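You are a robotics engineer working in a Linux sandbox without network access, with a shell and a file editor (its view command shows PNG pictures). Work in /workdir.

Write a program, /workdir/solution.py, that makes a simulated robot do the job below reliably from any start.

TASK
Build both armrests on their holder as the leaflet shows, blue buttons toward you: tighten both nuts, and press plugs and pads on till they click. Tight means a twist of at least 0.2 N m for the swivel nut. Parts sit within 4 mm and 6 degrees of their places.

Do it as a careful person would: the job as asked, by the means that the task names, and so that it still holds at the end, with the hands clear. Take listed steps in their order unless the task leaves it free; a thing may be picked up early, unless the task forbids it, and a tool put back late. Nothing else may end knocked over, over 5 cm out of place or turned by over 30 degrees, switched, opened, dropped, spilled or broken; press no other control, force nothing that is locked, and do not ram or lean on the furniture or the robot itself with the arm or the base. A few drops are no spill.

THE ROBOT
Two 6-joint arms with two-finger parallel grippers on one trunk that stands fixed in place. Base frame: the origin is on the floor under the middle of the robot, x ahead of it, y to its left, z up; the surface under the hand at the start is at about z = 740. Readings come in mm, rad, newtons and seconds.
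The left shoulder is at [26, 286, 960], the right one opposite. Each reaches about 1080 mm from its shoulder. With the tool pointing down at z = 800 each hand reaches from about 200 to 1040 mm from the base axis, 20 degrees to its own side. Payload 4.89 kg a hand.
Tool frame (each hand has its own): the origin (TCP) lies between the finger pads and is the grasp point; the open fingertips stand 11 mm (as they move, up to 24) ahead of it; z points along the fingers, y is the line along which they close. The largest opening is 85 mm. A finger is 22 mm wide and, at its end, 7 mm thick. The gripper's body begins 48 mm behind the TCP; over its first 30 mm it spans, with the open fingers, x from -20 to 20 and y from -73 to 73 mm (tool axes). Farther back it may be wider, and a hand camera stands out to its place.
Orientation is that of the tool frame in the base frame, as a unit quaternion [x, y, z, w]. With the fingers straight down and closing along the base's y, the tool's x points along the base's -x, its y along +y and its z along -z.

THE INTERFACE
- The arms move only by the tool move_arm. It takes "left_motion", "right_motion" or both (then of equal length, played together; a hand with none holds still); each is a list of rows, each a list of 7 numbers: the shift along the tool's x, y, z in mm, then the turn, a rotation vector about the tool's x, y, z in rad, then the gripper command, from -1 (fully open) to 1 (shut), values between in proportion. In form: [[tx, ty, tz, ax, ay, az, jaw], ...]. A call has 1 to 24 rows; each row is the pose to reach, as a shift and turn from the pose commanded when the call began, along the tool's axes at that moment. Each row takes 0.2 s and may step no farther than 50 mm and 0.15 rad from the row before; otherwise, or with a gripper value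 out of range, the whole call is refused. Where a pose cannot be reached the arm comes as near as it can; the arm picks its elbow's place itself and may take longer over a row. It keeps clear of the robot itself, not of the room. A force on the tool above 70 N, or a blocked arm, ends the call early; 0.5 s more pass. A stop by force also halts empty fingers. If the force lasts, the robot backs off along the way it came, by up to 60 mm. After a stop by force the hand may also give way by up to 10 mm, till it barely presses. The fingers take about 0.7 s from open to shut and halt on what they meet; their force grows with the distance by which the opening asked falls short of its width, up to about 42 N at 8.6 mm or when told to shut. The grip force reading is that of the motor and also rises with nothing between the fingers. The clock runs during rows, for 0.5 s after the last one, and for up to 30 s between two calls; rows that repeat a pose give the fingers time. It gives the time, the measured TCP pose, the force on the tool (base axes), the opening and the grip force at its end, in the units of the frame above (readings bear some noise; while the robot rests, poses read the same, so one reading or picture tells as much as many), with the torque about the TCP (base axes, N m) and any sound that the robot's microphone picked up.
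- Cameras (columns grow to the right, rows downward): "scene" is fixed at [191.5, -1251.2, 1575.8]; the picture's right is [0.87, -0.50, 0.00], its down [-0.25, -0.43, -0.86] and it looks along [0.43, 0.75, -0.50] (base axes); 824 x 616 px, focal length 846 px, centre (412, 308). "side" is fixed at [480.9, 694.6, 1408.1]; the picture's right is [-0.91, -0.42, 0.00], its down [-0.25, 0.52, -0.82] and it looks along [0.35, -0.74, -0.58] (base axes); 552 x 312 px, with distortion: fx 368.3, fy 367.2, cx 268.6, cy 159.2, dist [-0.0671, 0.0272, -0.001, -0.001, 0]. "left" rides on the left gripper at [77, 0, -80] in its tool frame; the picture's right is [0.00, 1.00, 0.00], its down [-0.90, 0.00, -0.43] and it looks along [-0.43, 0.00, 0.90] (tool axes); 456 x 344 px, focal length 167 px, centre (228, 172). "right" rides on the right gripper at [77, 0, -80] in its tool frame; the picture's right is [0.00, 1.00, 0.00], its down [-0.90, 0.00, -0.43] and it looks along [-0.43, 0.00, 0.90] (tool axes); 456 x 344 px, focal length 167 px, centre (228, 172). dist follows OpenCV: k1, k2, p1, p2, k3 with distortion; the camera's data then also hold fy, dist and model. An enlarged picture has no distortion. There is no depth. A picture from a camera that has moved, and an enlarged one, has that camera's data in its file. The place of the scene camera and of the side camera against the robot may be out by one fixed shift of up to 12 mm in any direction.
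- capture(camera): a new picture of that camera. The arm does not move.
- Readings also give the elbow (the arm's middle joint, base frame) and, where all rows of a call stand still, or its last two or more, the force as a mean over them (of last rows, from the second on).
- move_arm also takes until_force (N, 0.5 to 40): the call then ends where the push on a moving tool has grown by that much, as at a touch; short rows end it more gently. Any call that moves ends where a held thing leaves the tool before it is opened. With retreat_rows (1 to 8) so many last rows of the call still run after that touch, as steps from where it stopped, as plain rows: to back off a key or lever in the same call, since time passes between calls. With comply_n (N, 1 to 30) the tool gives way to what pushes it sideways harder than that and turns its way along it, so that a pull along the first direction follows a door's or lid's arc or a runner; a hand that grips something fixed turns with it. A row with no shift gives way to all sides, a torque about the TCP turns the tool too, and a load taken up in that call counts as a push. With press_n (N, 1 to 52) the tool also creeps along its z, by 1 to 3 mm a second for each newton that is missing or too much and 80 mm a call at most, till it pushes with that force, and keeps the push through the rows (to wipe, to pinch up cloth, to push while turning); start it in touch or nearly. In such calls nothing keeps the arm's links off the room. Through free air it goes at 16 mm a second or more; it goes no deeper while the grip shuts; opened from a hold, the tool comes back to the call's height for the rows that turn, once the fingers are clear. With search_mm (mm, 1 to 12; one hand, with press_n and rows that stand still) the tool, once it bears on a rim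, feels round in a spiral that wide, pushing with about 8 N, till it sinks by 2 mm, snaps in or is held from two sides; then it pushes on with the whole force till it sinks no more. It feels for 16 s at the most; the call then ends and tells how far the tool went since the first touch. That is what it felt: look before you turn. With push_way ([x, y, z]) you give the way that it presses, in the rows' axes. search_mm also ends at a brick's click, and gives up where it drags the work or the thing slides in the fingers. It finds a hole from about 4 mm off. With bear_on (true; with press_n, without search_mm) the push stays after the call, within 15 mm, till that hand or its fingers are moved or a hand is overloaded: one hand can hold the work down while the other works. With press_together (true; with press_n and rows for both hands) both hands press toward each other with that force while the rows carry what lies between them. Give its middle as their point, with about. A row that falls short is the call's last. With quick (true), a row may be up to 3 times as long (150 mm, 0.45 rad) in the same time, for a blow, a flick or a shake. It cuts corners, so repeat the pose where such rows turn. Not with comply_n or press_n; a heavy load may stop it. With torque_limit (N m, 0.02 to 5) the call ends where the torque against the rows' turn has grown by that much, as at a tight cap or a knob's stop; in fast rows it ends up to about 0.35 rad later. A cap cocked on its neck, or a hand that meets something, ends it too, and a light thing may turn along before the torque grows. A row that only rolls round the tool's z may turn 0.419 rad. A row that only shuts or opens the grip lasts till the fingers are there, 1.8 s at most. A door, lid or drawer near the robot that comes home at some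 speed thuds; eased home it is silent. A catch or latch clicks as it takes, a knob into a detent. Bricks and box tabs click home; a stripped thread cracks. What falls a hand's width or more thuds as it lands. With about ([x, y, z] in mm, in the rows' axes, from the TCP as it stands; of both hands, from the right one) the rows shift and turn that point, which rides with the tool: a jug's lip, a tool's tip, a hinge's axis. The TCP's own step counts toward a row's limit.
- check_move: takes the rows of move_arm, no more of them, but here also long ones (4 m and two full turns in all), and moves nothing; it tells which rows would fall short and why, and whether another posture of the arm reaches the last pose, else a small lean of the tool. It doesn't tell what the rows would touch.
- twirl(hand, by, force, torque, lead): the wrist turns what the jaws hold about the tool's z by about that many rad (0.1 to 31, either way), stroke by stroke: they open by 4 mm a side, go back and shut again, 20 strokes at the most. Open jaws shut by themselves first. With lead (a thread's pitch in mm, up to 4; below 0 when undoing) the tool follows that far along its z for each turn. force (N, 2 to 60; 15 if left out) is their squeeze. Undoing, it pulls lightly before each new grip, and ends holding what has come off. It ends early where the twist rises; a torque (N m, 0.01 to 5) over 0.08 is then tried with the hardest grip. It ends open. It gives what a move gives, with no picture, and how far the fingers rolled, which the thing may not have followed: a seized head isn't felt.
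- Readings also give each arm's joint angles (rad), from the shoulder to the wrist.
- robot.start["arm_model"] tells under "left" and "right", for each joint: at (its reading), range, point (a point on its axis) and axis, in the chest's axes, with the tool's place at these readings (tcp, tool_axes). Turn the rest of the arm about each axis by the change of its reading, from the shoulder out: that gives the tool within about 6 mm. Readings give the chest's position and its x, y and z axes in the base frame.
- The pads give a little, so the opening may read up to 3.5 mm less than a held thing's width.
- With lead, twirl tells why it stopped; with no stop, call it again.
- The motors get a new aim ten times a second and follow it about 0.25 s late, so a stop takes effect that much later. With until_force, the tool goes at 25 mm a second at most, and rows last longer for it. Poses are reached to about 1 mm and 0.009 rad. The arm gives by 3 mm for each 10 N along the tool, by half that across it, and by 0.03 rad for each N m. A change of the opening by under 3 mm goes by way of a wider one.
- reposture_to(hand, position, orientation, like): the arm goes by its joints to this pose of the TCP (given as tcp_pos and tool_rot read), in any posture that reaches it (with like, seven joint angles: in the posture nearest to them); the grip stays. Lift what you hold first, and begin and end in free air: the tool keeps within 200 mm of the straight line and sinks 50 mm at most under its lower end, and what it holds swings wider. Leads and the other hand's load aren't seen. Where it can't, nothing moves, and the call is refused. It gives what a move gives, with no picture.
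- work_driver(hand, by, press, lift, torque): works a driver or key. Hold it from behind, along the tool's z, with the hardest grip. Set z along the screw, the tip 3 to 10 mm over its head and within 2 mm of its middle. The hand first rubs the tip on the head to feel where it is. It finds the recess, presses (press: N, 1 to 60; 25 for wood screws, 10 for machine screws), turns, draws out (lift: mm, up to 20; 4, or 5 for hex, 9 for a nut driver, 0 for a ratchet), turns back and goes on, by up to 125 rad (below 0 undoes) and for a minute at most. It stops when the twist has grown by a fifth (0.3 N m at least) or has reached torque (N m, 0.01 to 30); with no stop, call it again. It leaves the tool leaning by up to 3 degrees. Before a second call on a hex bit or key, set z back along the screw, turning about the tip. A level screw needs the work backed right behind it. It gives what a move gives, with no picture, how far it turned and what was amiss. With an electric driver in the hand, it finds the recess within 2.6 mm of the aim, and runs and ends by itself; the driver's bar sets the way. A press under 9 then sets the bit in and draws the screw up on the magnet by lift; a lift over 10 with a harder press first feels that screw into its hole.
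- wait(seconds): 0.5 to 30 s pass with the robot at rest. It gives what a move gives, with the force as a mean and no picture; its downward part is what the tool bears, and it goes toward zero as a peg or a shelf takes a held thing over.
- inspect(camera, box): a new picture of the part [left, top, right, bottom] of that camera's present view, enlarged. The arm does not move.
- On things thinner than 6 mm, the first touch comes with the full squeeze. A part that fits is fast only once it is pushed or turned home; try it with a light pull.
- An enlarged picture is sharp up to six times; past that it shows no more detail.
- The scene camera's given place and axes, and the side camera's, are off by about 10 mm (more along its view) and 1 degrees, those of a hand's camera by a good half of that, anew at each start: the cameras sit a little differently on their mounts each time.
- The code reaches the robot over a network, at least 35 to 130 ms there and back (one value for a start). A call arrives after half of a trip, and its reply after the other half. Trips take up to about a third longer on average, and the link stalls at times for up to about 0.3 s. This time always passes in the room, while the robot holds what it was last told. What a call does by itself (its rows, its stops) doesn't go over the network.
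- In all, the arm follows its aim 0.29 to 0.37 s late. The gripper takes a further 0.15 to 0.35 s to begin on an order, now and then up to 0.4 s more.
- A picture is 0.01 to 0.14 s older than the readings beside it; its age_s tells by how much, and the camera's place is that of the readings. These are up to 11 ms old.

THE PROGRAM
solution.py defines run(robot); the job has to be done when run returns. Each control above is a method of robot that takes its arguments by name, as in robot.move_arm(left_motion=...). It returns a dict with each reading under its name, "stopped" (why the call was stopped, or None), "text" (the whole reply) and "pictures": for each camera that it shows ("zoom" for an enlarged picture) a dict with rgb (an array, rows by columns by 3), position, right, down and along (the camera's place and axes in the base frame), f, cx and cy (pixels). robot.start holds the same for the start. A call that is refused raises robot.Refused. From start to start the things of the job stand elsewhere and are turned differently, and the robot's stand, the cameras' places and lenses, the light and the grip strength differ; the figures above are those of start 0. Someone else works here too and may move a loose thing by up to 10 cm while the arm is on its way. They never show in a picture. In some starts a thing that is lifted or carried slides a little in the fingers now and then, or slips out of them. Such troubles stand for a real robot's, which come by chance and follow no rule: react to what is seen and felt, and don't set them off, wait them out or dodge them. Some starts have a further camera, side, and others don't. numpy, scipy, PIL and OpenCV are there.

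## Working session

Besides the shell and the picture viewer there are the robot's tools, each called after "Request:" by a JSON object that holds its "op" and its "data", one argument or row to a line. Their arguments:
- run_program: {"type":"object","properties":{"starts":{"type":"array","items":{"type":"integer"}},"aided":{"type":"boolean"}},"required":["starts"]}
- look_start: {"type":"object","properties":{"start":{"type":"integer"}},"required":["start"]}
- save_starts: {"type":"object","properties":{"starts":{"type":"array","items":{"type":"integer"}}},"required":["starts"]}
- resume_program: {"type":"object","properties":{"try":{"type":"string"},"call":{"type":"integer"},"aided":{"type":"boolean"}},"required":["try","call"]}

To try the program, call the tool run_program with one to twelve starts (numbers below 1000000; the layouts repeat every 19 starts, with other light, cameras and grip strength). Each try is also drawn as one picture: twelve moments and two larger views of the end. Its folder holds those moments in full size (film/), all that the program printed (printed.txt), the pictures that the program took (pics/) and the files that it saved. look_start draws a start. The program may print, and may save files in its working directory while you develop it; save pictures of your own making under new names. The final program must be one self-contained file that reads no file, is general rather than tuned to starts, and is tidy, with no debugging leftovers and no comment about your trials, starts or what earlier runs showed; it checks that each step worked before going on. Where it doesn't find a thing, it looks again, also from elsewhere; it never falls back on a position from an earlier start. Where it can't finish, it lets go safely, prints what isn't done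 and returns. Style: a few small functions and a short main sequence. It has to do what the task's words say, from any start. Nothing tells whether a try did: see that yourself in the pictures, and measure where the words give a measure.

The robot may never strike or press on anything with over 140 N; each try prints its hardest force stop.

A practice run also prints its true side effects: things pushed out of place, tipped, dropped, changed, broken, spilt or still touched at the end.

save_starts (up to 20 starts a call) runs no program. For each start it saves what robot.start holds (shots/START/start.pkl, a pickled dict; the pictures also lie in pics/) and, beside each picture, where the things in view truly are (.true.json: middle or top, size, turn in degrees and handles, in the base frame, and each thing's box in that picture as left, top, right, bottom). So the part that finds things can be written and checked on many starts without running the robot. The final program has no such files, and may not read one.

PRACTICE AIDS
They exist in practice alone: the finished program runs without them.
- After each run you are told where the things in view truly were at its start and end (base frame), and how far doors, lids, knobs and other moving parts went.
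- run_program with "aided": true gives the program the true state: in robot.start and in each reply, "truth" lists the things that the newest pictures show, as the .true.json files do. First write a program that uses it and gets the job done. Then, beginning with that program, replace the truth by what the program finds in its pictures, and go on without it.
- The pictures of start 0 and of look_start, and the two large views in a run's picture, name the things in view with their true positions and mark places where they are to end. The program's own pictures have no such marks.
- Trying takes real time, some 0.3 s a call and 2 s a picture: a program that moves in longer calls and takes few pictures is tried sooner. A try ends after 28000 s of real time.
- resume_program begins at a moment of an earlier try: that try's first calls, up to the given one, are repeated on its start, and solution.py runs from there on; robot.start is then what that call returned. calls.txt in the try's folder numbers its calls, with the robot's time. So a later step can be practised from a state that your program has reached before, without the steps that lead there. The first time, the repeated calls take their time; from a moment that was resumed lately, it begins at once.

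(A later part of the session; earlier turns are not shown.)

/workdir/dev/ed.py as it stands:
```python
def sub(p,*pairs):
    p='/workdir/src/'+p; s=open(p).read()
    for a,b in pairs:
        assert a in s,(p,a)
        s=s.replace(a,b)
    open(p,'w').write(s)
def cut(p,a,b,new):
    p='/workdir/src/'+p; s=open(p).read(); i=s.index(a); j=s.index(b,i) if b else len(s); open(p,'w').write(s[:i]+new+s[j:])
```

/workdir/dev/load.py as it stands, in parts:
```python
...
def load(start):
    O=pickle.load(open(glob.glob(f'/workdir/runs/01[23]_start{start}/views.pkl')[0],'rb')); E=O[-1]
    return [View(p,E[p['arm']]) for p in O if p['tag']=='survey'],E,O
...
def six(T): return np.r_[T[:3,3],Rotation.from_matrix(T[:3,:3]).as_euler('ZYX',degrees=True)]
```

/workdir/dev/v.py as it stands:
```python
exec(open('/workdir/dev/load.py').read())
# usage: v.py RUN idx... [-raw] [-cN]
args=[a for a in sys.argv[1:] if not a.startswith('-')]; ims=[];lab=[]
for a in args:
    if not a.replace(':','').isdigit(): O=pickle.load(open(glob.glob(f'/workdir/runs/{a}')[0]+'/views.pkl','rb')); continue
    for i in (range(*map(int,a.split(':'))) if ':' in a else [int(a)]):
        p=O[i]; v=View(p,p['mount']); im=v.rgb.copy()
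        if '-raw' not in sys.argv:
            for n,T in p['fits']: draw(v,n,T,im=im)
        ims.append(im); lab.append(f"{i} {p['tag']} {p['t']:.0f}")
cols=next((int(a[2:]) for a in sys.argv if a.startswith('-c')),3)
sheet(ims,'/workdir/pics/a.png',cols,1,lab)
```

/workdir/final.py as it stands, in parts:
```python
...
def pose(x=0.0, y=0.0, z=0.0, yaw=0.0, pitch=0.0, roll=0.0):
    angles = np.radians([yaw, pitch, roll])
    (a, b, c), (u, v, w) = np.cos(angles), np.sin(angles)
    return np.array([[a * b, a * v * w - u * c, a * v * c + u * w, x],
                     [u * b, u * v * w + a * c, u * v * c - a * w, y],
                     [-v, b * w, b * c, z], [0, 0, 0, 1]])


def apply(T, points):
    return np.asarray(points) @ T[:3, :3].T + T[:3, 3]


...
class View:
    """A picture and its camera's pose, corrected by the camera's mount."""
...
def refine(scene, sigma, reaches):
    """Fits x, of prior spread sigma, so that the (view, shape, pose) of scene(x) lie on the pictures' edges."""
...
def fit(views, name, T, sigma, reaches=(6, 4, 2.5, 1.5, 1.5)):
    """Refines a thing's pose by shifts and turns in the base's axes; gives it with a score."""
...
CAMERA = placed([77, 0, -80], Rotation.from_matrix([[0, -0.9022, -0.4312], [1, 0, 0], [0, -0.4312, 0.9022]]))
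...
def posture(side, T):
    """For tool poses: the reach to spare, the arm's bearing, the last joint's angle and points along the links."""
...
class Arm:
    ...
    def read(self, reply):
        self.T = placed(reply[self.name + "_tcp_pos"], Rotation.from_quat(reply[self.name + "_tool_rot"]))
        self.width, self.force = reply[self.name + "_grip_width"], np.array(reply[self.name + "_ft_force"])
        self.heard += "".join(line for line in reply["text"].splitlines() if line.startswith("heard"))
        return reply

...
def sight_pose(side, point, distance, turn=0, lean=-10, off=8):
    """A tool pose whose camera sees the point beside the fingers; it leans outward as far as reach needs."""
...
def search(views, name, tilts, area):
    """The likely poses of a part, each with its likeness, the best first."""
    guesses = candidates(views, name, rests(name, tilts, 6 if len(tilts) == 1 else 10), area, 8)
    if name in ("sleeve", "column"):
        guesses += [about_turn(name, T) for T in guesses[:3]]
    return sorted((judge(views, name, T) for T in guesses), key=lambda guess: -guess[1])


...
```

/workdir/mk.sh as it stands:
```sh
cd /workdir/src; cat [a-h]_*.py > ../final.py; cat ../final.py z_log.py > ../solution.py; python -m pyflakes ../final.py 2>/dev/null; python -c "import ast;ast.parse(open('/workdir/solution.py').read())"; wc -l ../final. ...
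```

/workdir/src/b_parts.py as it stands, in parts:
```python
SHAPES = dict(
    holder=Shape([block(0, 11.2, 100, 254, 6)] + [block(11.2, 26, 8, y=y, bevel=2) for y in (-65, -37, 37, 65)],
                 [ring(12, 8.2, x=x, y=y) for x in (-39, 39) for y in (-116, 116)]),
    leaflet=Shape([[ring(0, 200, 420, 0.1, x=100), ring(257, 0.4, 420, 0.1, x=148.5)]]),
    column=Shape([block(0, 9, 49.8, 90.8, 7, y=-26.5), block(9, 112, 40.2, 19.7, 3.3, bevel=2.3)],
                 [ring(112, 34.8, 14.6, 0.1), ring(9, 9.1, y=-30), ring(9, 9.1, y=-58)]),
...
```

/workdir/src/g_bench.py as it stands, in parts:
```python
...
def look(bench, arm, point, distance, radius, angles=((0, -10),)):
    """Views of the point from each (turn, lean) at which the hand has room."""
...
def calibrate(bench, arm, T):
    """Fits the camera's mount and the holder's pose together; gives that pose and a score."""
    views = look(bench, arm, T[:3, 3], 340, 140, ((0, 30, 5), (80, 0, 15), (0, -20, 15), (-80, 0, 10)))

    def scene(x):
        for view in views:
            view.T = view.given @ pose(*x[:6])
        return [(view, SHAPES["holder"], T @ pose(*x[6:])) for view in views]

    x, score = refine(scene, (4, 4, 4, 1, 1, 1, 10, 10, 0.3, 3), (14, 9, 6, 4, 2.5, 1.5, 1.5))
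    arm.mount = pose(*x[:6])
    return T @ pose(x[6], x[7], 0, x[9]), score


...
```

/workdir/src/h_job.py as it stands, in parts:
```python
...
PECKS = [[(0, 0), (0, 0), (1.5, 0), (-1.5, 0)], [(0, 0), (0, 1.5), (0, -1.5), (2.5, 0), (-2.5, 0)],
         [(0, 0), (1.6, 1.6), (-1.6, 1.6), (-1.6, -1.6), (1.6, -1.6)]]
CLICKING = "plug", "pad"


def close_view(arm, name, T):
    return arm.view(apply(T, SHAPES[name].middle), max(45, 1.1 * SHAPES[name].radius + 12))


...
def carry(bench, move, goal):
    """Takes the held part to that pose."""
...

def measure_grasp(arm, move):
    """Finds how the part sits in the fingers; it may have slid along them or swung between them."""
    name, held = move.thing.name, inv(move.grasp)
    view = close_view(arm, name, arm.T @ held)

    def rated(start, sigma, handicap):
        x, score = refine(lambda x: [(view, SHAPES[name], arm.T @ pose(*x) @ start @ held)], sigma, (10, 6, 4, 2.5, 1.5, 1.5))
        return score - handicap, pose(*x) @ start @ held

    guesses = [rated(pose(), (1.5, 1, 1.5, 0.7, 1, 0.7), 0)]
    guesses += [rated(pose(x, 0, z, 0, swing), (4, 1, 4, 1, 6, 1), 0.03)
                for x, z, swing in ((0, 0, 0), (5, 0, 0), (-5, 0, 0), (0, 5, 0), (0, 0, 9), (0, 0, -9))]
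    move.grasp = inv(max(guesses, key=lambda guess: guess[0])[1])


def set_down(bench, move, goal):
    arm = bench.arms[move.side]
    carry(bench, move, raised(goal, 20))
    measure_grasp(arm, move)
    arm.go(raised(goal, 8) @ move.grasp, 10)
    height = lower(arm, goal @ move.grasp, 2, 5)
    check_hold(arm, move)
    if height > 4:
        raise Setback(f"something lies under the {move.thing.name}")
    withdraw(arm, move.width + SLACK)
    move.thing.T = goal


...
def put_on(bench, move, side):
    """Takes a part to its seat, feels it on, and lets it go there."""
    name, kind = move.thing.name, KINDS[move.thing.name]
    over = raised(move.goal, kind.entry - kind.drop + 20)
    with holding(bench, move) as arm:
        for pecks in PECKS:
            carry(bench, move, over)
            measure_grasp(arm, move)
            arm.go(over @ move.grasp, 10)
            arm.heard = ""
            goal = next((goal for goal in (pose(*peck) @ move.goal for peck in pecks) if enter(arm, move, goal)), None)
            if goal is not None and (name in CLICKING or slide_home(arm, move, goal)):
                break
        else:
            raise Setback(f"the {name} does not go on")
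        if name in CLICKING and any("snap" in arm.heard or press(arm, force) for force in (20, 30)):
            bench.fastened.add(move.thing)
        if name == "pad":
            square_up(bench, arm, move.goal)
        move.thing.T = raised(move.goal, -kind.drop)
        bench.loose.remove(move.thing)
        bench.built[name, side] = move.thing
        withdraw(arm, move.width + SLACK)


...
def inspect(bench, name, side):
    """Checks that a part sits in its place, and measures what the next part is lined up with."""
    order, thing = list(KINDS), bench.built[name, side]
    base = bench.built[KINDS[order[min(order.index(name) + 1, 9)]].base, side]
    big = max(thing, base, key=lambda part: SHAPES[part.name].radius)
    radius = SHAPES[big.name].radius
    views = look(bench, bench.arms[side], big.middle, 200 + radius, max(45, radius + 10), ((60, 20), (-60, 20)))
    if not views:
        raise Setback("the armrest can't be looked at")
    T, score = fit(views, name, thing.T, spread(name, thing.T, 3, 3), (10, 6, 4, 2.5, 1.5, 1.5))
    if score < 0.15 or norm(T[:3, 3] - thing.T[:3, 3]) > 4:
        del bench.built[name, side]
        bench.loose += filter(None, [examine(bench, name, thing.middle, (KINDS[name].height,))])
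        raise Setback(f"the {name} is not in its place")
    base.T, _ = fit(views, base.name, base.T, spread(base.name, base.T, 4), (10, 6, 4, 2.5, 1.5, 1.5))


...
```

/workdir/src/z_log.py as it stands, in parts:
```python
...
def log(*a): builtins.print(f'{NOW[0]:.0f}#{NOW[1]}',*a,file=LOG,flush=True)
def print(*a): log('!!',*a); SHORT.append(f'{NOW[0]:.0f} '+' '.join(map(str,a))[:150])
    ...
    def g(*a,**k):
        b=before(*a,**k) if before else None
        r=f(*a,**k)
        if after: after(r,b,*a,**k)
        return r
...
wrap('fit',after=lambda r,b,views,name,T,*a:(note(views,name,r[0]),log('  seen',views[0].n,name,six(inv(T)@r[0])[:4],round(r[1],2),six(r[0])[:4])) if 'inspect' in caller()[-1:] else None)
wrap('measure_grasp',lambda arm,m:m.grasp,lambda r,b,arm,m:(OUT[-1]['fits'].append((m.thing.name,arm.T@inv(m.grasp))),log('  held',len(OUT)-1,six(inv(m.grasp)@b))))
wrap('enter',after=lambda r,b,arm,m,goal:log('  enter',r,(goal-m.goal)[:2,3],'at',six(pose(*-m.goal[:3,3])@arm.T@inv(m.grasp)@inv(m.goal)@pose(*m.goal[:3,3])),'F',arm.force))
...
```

```bash
cd /workdir; cat dev/load.py; cat dev/held.py | head -40; nproc; free -g
```

```text
import sys,pickle,time,glob,json; sys.path.insert(0,'/workdir/dev')
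import os
exec(''.join(open('/workdir/src/'+f).read() for f in ('a_geo.py','b_parts.py','c_view.py','d_arm.py','e_find.py','f_plan.py','g_bench.py','h_job.py') if os.path.exists('/workdir/src/'+f)))
from sheet import sheet
np.set_printoptions(precision=1,suppress=True,linewidth=170)
def load(start):
    O=pickle.load(open(glob.glob(f'/workdir/runs/01[23]_start{start}/views.pkl')[0],'rb')); E=O[-1]
    return [View(p,E[p['arm']]) for p in O if p['tag']=='survey'],E,O
def truth(start):
    out=[]
    for t in json.load(open(f'/workdir/shots/{start%19}/pics/000_scene.true.json'))['things']:
        n=t['name'].split()[-1]
        out.append((n,pose(*t['centre'][:2],TABLE,t['yaw']-90)@pose(0,26.6) if n=='column' else pose(*t['centre'][:2],TABLE,t['yaw']+90)))
    return out
def draw(view, name, T, scale=1, colour=(0,255,0), im=None):
    shape=SHAPES[name]
    if im is None: im = cv2.resize(view.rgb, None, fx=scale, fy=scale, interpolation=cv2.INTER_CUBIC)
    uv=view.project(shape.points[shape.visible((inv(T)@view.T)[:3,3])],T)
    for u in (uv[view.holds(uv)] + 0.5) * scale - 0.5:
        cv2.circle(im, (int(u[0] * 16), int(u[1] * 16)), 6, colour, -1, cv2.LINE_AA, 4)
    return im
def six(T): return np.r_[T[:3,3],Rotation.from_matrix(T[:3,:3]).as_euler('ZYX',degrees=True)]
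exec(open('/workdir/dev/load.py').read())
O=pickle.load(open(sys.argv[1]+'/views.pkl','rb'))
ims=[];lab=[]
for p in O:
    if p['tag']==sys.argv[2] and 'name' in p:
        v=View(p,p['mount']); ims.append(draw(v,p['name'],p['T0' if len(sys.argv)>3 else 'T'])); lab.append(p['name'])
sheet(ims,'/workdir/pics/a.png',3,1,lab)
2
               total        used        free      shared  buff/cache   available
Mem:               3           0           3           0           0           3
Swap:              0           0           0
```

```bash
cd /workdir; export OMP_NUM_THREADS=1 OPENBLAS_NUM_THREADS=1; python dev/v.py 018_start21 56 57 59 53 -c2
```

```text
(no output)
```

View /workdir/pics/a.png

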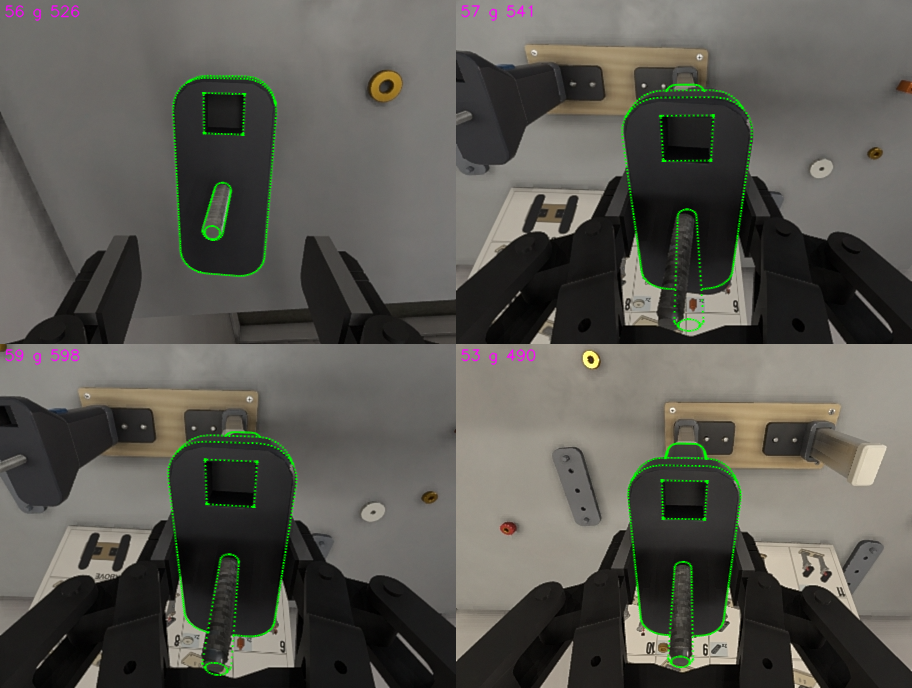

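```bash
cd /workdir; cat > dev/held2.py <<'EOF'
exec(open('/workdir/dev/load.py').read())
import re
for run in sys.argv[1:]:
    O=pickle.load(open(f'/workdir/runs/{run}/views.pkl','rb'))
    for line in open(f'/workdir/runs/{run}/log.txt'):
        m=re.search(r' held (\d+) \[(.*)\]',line)
        if not m: continue
        p=O[int(m[1])]; d=pose(*map(float,m[2].split())); name,T=p['fits'][-1]
        held=inv(d)@inv(p['tool'])@T; view=View(p,p['mount'])
        def rated(start,sigma):
            x,score=refine(lambda x:[(view,SHAPES[name],p['tool']@pose(*x)@start@held)],sigma,(10,6,4,2.5,1.5,1.5))
            return score,pose(*x)@start
        a=rated(pose(),(1.5,1,1.5,.7,1,.7))
        b=max([rated(pose(x,0,z,0,s,r),(4,1,4,1,6,1+abs(r)/4)) for x,z,s,r in ((0,0,0,0),(5,0,0,0),(-5,0,0,0),(0,5,0,0),(0,0,9,0),(0,0,-9,0),(0,0,0,6),(0,0,0,-6))],key=lambda g:g[0])
        print(run[4:],m[1],name,f'{a[0]:.2f}',six(a[1]),'|',f'{b[0]-a[0]:.2f}',six(b[1]) if b[0]>a[0]+.015 else '')
EOF
export OMP_NUM_THREADS=1 OPENBLAS_NUM_THREADS=1; python dev/held2.py 018_start19 018_start21
```

```text
start19 25 pad 0.65 [ 0.2 -0.1  0.9  0.1  0.3  0. ] | 0.00 
start19 27 column 0.44 [ 1.1 -0.6 -1.7  0.3 -0.4  0. ] | -0.00 
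start19 31 column 0.45 [-3.  -0.3  2.6 -0.1  1.6 -0.3] | 0.00 
start19 35 collar 0.40 [-2.1 -0.6  3.1 -0.6 -1.  -1.1] | 0.00 
start19 39 collar 0.49 [ 0.7 -0.3 -0.  -0.   0.5 -0.1] | 0.00 
start19 43 plug 0.47 [-0.3 -0.   0.6 -0.1  0.6 -0.2] | -0.00 
start19 47 plug 0.48 [-0.4 -0.1 -0.4 -0.2  0.9 -0.1] | 0.00 
start19 51 sleeve 0.49 [-0.2 -0.1  0.5 -0.1 -0.4  0.3] | 0.00 
start19 55 sleeve 0.50 [-0.  -0.3  0.1  0.3  0.   0.2] | 0.00 
start19 59 latch 0.47 [-0.5 -0.   1.2  0.2  0.3 -0.2] | 0.00 
start19 63 latch 0.47 [-0.4 -0.1  0.5 -0.1  0.3  0.1] | 0.01 
start19 67 disc 0.52 [-0.2 -0.1  0.8 -0.1 -0.  -0. ] | 0.00 
start19 71 disc 0.47 [ 0.2 -0.   0.6  0.   0.1 -0.1] | 0.00 
start19 75 plate 0.57 [-0.3 -0.   0.4  0.4  0.5  0.1] | 0.00 
start19 79 plate 0.51 [ 0.8 -0.2  0.1 -0.2 -0.1 -0.8] | 0.04 [ 1.  -2.2 -0.2 -0.   0.3 -7.3]
start19 83 spacer 0.52 [-0.5  0.1  0.9  0.   1.1 -0. ] | 0.00 
start19 87 spacer 0.52 [-0.6 -0.2  0.9  0.   0.3 -0.1] | 0.00 
start19 91 nut 0.49 [-0.9  0.1  0.8  0.1 -0.1  0.2] | 0.00 
start19 97 nut 0.48 [-0.  -0.3  0.   0.1 -0.2  0.1] | 0.00 
start19 103 pad 0.73 [ 0.1 -0.1  1.1 -0.   0.8 -0. ] | 0.00 
start19 107 pad 0.68 [ 0.  -0.5  1.8 -0.5  0.5 -0.1] | -0.00 
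start21 25 pad 0.69 [ 0.1 -0.9  1.  -0.1  0.   0.2] | 0.00 
start21 27 pad 0.68 [-0.3 -0.5  0.4 -0.1  0.1  0.1] | 0.00 
start21 29 column 0.58 [-1.8 -0.9  2.7  0.3  0.4 -0.2] | -0.00 
start21 33 column 0.43 [ 0.2 -1.2 -0.3 -0.1 -0.8  0. ] | -0.01 
start21 37 collar 0.46 [-0.4 -1.1  0.7  0.   0.5 -0.2] | 0.00 
start21 41 collar 0.43 [-0.1 -0.8  0.8  0.2  0.3  0.1] | 0.00 
start21 45 plug 0.47 [-0.9 -1.1  0.8  0.   0.6 -0.2] | 0.00 
start21 49 plug 0.46 [ 0.5 -1.3 -0.4 -0.3  0.5  0. ] | 0.00 
start21 53 sleeve 0.56 [-0.8 -1.2  0.8  0.2 -0.2 -0.7] | 0.00 
start21 57 sleeve 0.38 [ 0.2 -1.6 -0.9 -0.8  0.9 -0.3] | 0.15 [ 0.2 -2.  -1.6 -0.2 -0.1 -7.2]
start21 58 sleeve 0.41 [ 0.2  0.3 -0.8  0.2  0.4 -1.7] | 0.12 [-0.1  0.2 -0.9  0.7 -0.9 -6.9]
start21 59 sleeve 0.50 [-0.5 -0.3 -0.1  0.7 -1.1 -4. ] | 0.03 [-0.6 -0.2  0.1  0.6 -1.3 -5.1]
start21 71 latch 0.48 [-0.7 -0.6  0.4 -0.2  0.5  0.1] | 0.00 
start21 75 latch 0.43 [-0.5 -0.8  1.   0.4  0.2 -0.2] | 0.00 
start21 79 disc 0.55 [ 0.2 -0.8  0.7  0.  -0.  -0.1] | 0.00 
start21 83 disc 0.50 [ 0.2 -1.2 -0.5 -0.1 -0.1 -0.2] | 0.00 
start21 87 plate 0.49 [ 0.5 -1.4  0.8 -0.2 -0.1 -0.1] | 0.01 
start21 89 plate 0.59 [-0.1 -0.5 -0.2  0.1  0.4  0.1] | 0.00 
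start21 93 plate 0.59 [ 0.6 -1.3  3.8 -0.2 -0.1  0.2] | 0.00 
start21 97 spacer 0.52 [-1.2 -1.   0.8 -0.   0.3  0.2] | 0.00 
start21 101 spacer 0.47 [ 0.2 -1.1 -0.3 -0.   1.4 -0.1] | 0.00 
start21 105 nut 0.50 [ 0.5 -1.1  0.7 -0.   0.1 -0.1] | -0.00 
start21 111 nut 0.48 [-0.  -1.   0.6  0.1 -0.   0.1] | 0.00 
start21 117 pad 0.76 [-0.1 -0.8  7.8 -0.   0.6  0.1] | 0.00 
start21 121 pad 0.69 [-0.4 -1.1  1.2  0.1  0.6  0.1] | 0.00 
```

```bash
cd /workdir; export OMP_NUM_THREADS=1 OPENBLAS_NUM_THREADS=1; python dev/v.py 018_start19 31 35 79 018_start21 29 -c2; sed -n '/== column -1/,/== plug -1/p' runs/018_start19/log.txt | cut -c1-170 | grep -v lower;  sed -n '/== plate 1/,/== spacer -1/p' runs/018_start19/log.txt | cut -c1-170; sed -n '/== column -1/,/== column 1/p' runs/018_start21/log.txt | cut -c1-170 | tail -9
```

```text
95#54 == column -1 cpu 43
95#54 restage pad arm-1 cost 5 w58 L0/0 from [ 910.2 -177.3  739.7  112.6    0.     0. ] to [ 553.7 -196.4  739.7 -180. ]
134#57   close 24 [-1.6 -0.8  0.   0. ] 0.62
142#60   took w 58.1 22.3
149#63   held 25 [ 0.2 -0.1  0.9  0.1  0.3  0. ]
156#67 put_on column arm-1 cost 14 w20 L20/20 from [1020.3 -590.7  739.7  -35.4    0.     0. ] to [ 800.1 -254.6  751.7 -179.9]
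164#70   close 26 [ 1.2 -0.4  0.   0.2] 0.54
171#73   took w 20.0 22.4
179#76   held 27 [ 1.1 -0.6 -1.7  0.3 -0.4 -0. ]
185#79   enter True [0. 0.] at [ 0.1 -0.5  6.  -0.   0.  -0.1] F [-0.7 -0.7 -3.5]
199#86   seen 28 column [-0.4 -0.4 -1.4 -0.1] 0.43 [ 800.5 -254.2  750.3  180. ]
199#86   seen 28 column [-0.2 -0.5  0.  -0.1] 0.4 [ 800.3 -254.1  751.7 -180. ]
199#86 == column 1 cpu 74
199#86 put_on column arm1 cost 20 w40 L20/20 from [1016.2  294.4  739.7   68.8    0.     0. ] to [799.9 -64.6 751.7   0.1]
210#89   close 30 [-0.5 -0.1  0.  -1. ] 0.25
218#92   took w 42.1 22.9
225#95   held 31 [-3.  -0.3  2.6 -0.1  1.6 -0.3]
231#99   enter True [0. 0.] at [ 0.7  0.5  5.6 -0.2 -0.1  0.1] F [ 0.6  0.2 -3.9]
246#106   seen 32 column [ 0.8 -0.4 -0.9  0.3] 0.42 [800.6 -65.  750.8   0.3]
246#106   seen 32 column [ 0.7 -0.3  0.   0. ] 0.4 [800.6 -64.9 751.7   0.1]
246#106 == collar -1 cpu 77
246#106 put_on collar arm-1 cost 8 w34 L0/0 from [ 744.1 -408.2  739.7  158.1    0.     0. ] to [ 800.3 -254.1  795.7 -180. ]
258#111   close 34 [-0.5  0.5  0.   0.3] 0.37
266#114   took w 34.2 22.7
270#116   held 35 [-2.1 -0.6  3.1 -0.6 -1.  -1.1]
277#121   enter False [0. 0.] at [-0.  -0.6 71.3  0.   0.  -0.1] F [ 0.1  0.3 -1.1]
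282#125   enter False [0. 0.] at [ 0.4 -0.1 71.5  0.   0.  -0.1] F [-1.   0.5  0.1]
288#129   enter True [1.5 0. ] at [ 1.   0.1 59.4 -0.5 -0.2 -0.1] F [-0.7 -0.9 -1.1]
305#136   seen 36 collar [ 1.1 -0.3 -1.4 -0.4] 0.26 [ 799.2 -253.9  760.3  179.6]
305#136   seen 36 column [ 1.   0.2  0.  -0.7] 0.37 [ 799.3 -254.4  751.7  179.3]
305#136 == collar 1 cpu 79
305#136 put_on collar arm1 cost 14 w34 L5/5 from [863.8 236.7 739.7 151.2   0.    0. ] to [800.6 -64.9 795.7   0.1]
316#140   close 38 [-0.   1.   0.   0.6] 0.36
325#143   took w 34.1 23.5
334#146   held 39 [ 0.7 -0.3  0.   0.   0.5 -0.1]
339#149   enter True [0. 0.] at [ 0.2  0.2 60.4  0.4  0.   0.3] F [-0.2  0.5 -0.2]
361#157   seen 40 collar [-0.6 -0.8  0.6  0.5] 0.25 [800.  -65.8 762.3   0.5]
361#157   seen 40 column [-1.  -0.2  0.   1.1] 0.4 [799.7 -65.1 751.7   1.1]
361#157 == plug -1 cpu 82
796#360 == plate 1 cpu 104
796#360 put_on plate arm1 cost 23 w48 L5/5 from [948.5 108.4 739.7  -1.    0.    0. ] to [799.9 -64.8 909.7   0.5]
808#365   close 78 [-0.1 -1.1  0.  -0.1] 0.48
816#368   took w 48.0 22.7
822#371   held 79 [ 0.8 -0.2  0.1 -0.2 -0.1 -0.8]
829#375     lower -2.2 [0.  0.4] F [-0.5 -0.9 -1.3] 
829#375   enter True [0. 0.] at [ 0.   0.3 21.8  0.1  0.1 -0.2] F [-0.5 -0.9 -1.3]
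831#376     lower 2.4 [-0.6  0.1] F [-1.2 -0.6  6.7] 
842#382   seen 80 plate [ 0.1  1.   0.2 -0. ] 0.47 [800.1 -63.8 909.9   0.4]
842#382   seen 80 plate [ 0.2  1.   0.  -0. ] 0.47 [800.1 -63.8 909.7   0.4]
842#382 == spacer -1 cpu 106
202#82   close 28 [ 0.6  0.1  0.  -0.7] 0.47
210#85   took w 20.0 41.2
217#88   held 29 [-1.8 -0.9  2.7  0.3  0.4 -0.2]
224#93     lower -1.5 [ 0.7 -0. ] F [-0.1 -0.7 -3.7] 
224#93   enter True [0. 0.] at [ 0.7 -0.1  6.5  0.1 -0.  -0. ] F [-0.1 -0.7 -3.7]
226#94     lower -1.5 [-0.  -0.3] F [ 0.2  0.  -1.1] 
237#100   seen 30 column [ 0.4  0.3 -0.9  0.1] 0.47 [ 749.7 -255.7  750.8 -179.8]
237#100   seen 30 column [0.6 0.4 0.  0.2] 0.43 [ 749.6 -255.8  751.7 -179.7]
237#100 == column 1 cpu 80
```

View /workdir/pics/a.png

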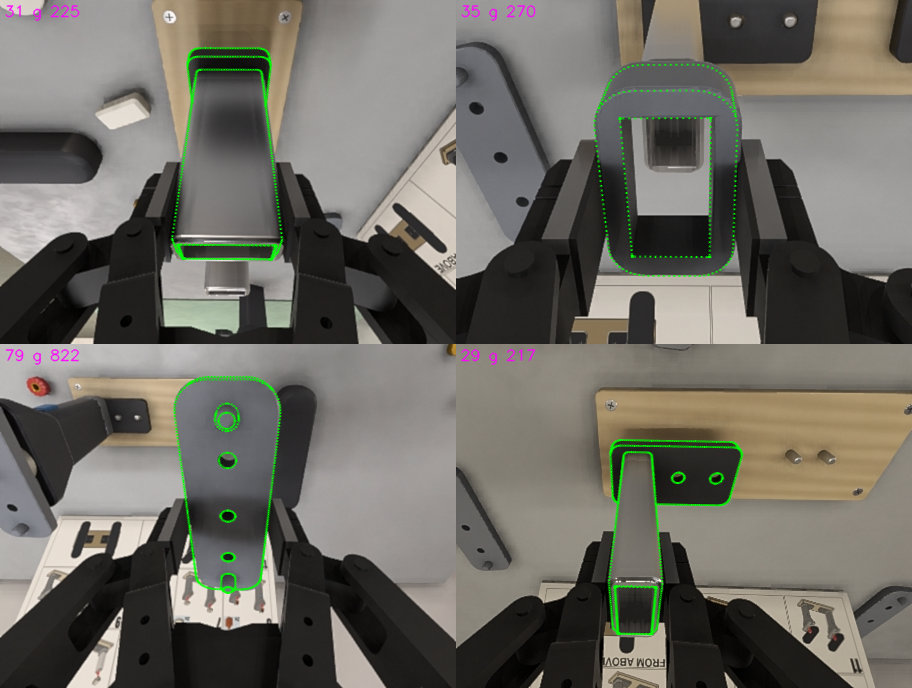

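```bash
cd /workdir; sed -i 's/a=rated(pose(),(1.5,1,1.5,.7,1,.7))/a=rated(pose(z=.5),(1.5,1,.08,.5,.2,.2))/; s/+.015/+.01/' dev/held2.py
export OMP_NUM_THREADS=1 OPENBLAS_NUM_THREADS=1; python dev/held2.py 018_start19 018_start21
```

```text
start19 25 pad 0.64 [ 0.3 -0.1  0.5  0.1  0.1 -0. ] | 0.01 
start19 27 column 0.44 [-0.7 -0.3  0.5 -0.1 -0.2 -0.2] | 0.00 
start19 31 column 0.43 [-1.1 -0.5  0.5  0.2  0.3 -0.2] | 0.02 [-3.8 -0.3  3.4 -0.5  2.1 -0.4]
start19 35 collar 0.40 [-0.4  0.2  0.6  0.   0.4 -0. ] | 0.00 
start19 39 collar 0.48 [ 0.5 -0.3  0.5 -0.   0.2  0. ] | 0.01 [ 0.7 -0.3 -0.  -0.   0.5 -0.1]
start19 43 plug 0.46 [-0.1  0.   0.5 -0.1  0.2 -0. ] | 0.01 
start19 47 plug 0.49 [-0.8 -0.1  0.5 -0.1  0.   0. ] | 0.00 
start19 51 sleeve 0.49 [-0.3 -0.2  0.5 -0.1 -0.3  0.2] | 0.00 
start19 55 sleeve 0.49 [-0.2 -0.3  0.5  0.1 -0.1  0.1] | 0.01 
start19 59 latch 0.46 [ 0.1  0.2  0.5  0.1  0.  -0. ] | 0.02 [-0.7 -0.   1.5  0.4  0.4 -0.1]
start19 63 latch 0.46 [-0.3 -0.1  0.5 -0.1  0.1  0. ] | 0.01 [-0.7 -0.2  0.9 -0.1  0.6  0. ]
start19 67 disc 0.52 [-0.1 -0.1  0.5 -0.   0.1 -0. ] | 0.01 [-0.2 -0.1  0.9 -0.  -0.1  0. ]
start19 71 disc 0.47 [ 0.3  0.   0.5 -0.   0.1 -0. ] | 0.00 
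start19 75 plate 0.57 [-0.3 -0.   0.5  0.4  0.3  0. ] | 0.00 
start19 79 plate 0.48 [ 0.5  0.1  0.5 -0.2 -0.1 -0.1] | 0.07 [ 1.  -2.2 -0.2 -0.   0.3 -7.3]
start19 83 spacer 0.50 [ 0.1  0.1  0.5 -0.   0.2 -0. ] | 0.02 [-0.6  0.1  0.8  0.   1.6 -0.1]
start19 87 spacer 0.51 [-0.3 -0.2  0.5 -0.   0.1 -0. ] | 0.01 
start19 91 nut 0.48 [-0.7  0.1  0.5  0.   0.   0. ] | 0.01 
start19 97 nut 0.48 [-0.4 -0.3  0.5  0.  -0.   0. ] | 0.01 
start19 103 pad 0.70 [ 0.3 -0.1  0.5 -0.   0.3 -0. ] | 0.02 [ 0.1 -0.1  1.1  0.   0.8 -0. ]
start19 107 pad 0.65 [-0.1 -0.7  0.6 -0.4 -0.2 -0. ] | 0.04 [-0.  -0.5  1.9 -0.5  0.6 -0.1]
start21 25 pad 0.68 [-0.1 -0.9  0.6 -0.1  0.1  0. ] | 0.01 [ 0.1 -0.8  1.  -0.1 -0.   0.5]
start21 27 pad 0.68 [-0.3 -0.5  0.5 -0.1  0.1  0. ] | 0.00 
start21 29 column 0.54 [-0.2 -0.9  0.5  0.2 -0.3  0. ] | 0.04 [-1.9 -0.9  2.8  0.3  0.4 -0.2]
start21 33 column 0.45 [-0.4 -1.3  0.5 -0.1 -0.5  0. ] | -0.02 
start21 37 collar 0.45 [-0.3 -1.1  0.5  0.1  0.1 -0. ] | 0.00 
start21 41 collar 0.42 [ 0.1 -0.8  0.5  0.2  0.1 -0. ] | 0.00 
start21 45 plug 0.46 [-0.6 -1.1  0.5  0.1  0.2 -0. ] | 0.01 [-0.9 -1.1  0.8  0.   0.7 -0.3]
start21 49 plug 0.47 [ 0.1 -1.3  0.4 -0.2 -0.1 -0. ] | -0.01 
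start21 53 sleeve 0.55 [-0.7 -1.2  0.5  0.2 -0.  -0.2] | 0.02 [-0.8 -1.2  0.8  0.2 -0.2 -0.8]
start21 57 sleeve 0.35 [-0.5 -1.7  0.5 -0.7  0.  -0. ] | 0.18 [ 0.2 -2.  -1.6 -0.2 -0.1 -7.2]
start21 58 sleeve 0.37 [-0.3  0.2  0.5 -0.   0.  -0.1] | 0.16 [-0.1  0.2 -0.9  0.7 -0.9 -6.9]
start21 59 sleeve 0.41 [-0.4 -0.1  0.5  0.1  0.  -0.1] | 0.12 [-0.6 -0.2  0.1  0.6 -1.3 -5.1]
start21 71 latch 0.48 [-0.6 -0.6  0.5 -0.1  0.1  0. ] | 0.01 
start21 75 latch 0.43 [-0.1 -0.7  0.5  0.4  0.  -0. ] | 0.01 
start21 79 disc 0.54 [ 0.3 -0.8  0.5 -0.   0.1 -0. ] | 0.01 
start21 83 disc 0.50 [-0.3 -1.1  0.4  0.  -0.3 -0. ] | 0.01 
start21 87 plate 0.49 [ 0.7 -1.4  0.5 -0.2 -0.  -0. ] | 0.01 
start21 89 plate 0.58 [-0.4 -0.6  0.5  0.   0.1  0. ] | 0.01 
start21 93 plate 0.28 [ 0.5 -0.6  0.5 -0.2 -0.  -0. ] | 0.31 [ 0.6 -1.2  3.9 -0.2 -0.2  0.5]
start21 97 spacer 0.52 [-0.9 -1.1  0.5 -0.   0.1  0. ] | 0.00 
start21 101 spacer 0.46 [ 0.  -1.1  0.5  0.   0.1  0. ] | 0.01 
start21 105 nut 0.50 [ 0.7 -1.1  0.5 -0.   0.  -0. ] | 0.00 
start21 111 nut 0.48 [ 0.1 -1.   0.5  0.1  0.   0. ] | 0.00 
start21 117 pad 0.37 [-1.8  1.7  0.5 -0.3 -0.1 -0. ] | 0.39 [-0.1 -0.8  8.1  0.   0.8  0.2]
start21 121 pad 0.68 [-0.3 -1.1  0.5  0.1  0.1  0. ] | 0.01 
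```

```bash
cd /workdir; cat > /tmp/e.py <<'EOF'
exec(open('dev/ed.py').read())
cut('h_job.py','def measure_grasp','def set_down','''def measure_grasp(arm, move, doubt=0.05):
    """Finds how the part sits in the fingers; that it slid or swung there is believed if it fits better by the doubt."""
    name, held = move.thing.name, inv(move.grasp)
    view = close_view(arm, name, arm.T @ held)

    def rated(start, sigma, handicap):
        x, score = refine(lambda x: [(view, SHAPES[name], arm.T @ pose(*x) @ start @ held)], sigma, (10, 6, 4, 2.5, 1.5, 1.5))
        return score - handicap, pose(*x) @ start

    guesses = [rated(pose(), (1.5, 1, 0.15, 0.5, 0.2, 0.2), 0)]
    guesses += [rated(start, (4, 1, 4, 1, 6, 2), doubt) for start in SLIPS]
    slip = max(guesses, key=lambda guess: guess[0])[1]
    move.grasp = inv(pose(y=-slip[1, 3]) @ slip @ held)


''')
sub('h_job.py',('CLICKING = "plug", "pad"\n','''SLIPS = [pose(), pose(5), pose(-5), pose(z=5), pose(z=10), pose(pitch=9), pose(pitch=-9), pose(roll=6), pose(roll=-6)]
CLICKING = "plug", "pad"
'''),('''        for pecks in PECKS:
            carry(bench, move, over)
            measure_grasp(arm, move)
''','''        for pecks, doubt in zip(PECKS, (0.05, 0.01, 0.03)):
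            carry(bench, move, over)
            measure_grasp(arm, move, doubt)
'''),
('''    base.T, _ = fit(views, base.name''','''    if name != "pad":
        base.T, _ = fit(views, base.name'''))
sub('g_bench.py',('''((0, 30, 5), (80, 0, 15), (0, -20, 15), (-80, 0, 10)))
''','''((0, 30, 5), (80, 0, 15), (0, -20, 15), (-80, 0, 10)))
    views += look(bench, arm, T[:3, 3], 600, 140, ((0, 10, 5),))
'''))
sub('z_log.py',("lambda arm,m:m.grasp,lambda r,b,arm,m:(","lambda arm,m,*a:m.grasp,lambda r,b,arm,m,*a:("))
EOF
python /tmp/e.py; bash mk.sh; cat > /tmp/t.py <<'EOF'
exec(open('/workdir/dev/load.py').read())
for side in (1,-1):
  for p in ([750,-160,740],[850,-160,740],[800,50,740],[700,0,740]):
    T=sight_pose(side,np.array(p,float),600,0,10,5); print(side,p,six(T),posture(side,T)[0].round(),norm(apply(T,CAMERA[:3,3])-p).round())
EOF
python /tmp/t.py
```

```text
1203 ../final.py
1 [750, -160, 740] [ 664.2 -106.3 1248.3  148.    14.  -180. ] 10.0 600.0
1 [850, -160, 740] [ 714.5  -87.1 1234.9  151.7   20.   180. ] 24.0 600.0
1 [800, 50, 740] [ 737.8   70.9 1254.1  161.4   10.   180. ] 19.0 600.0
1 [700, 0, 740] [ 640.7   28.  1254.1  154.7   10.   180. ] 66.0 600.0
-1 [750, -160, 740] [ 686.  -174.4 1254.1 -167.4   10.  -180. ] 86.0 600.0
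-1 [850, -160, 740] [ 785.5 -171.6 1254.1 -169.8   10.   180. ] 15.0 600.0
-1 [800, 50, 740] [ 707.8    8.1 1248.3 -155.6   14.  -180. ] 30.0 600.0
-1 [700, 0, 740] [ 640.7  -28.  1254.1 -154.7   10.  -180. ] 66.0 600.0
```

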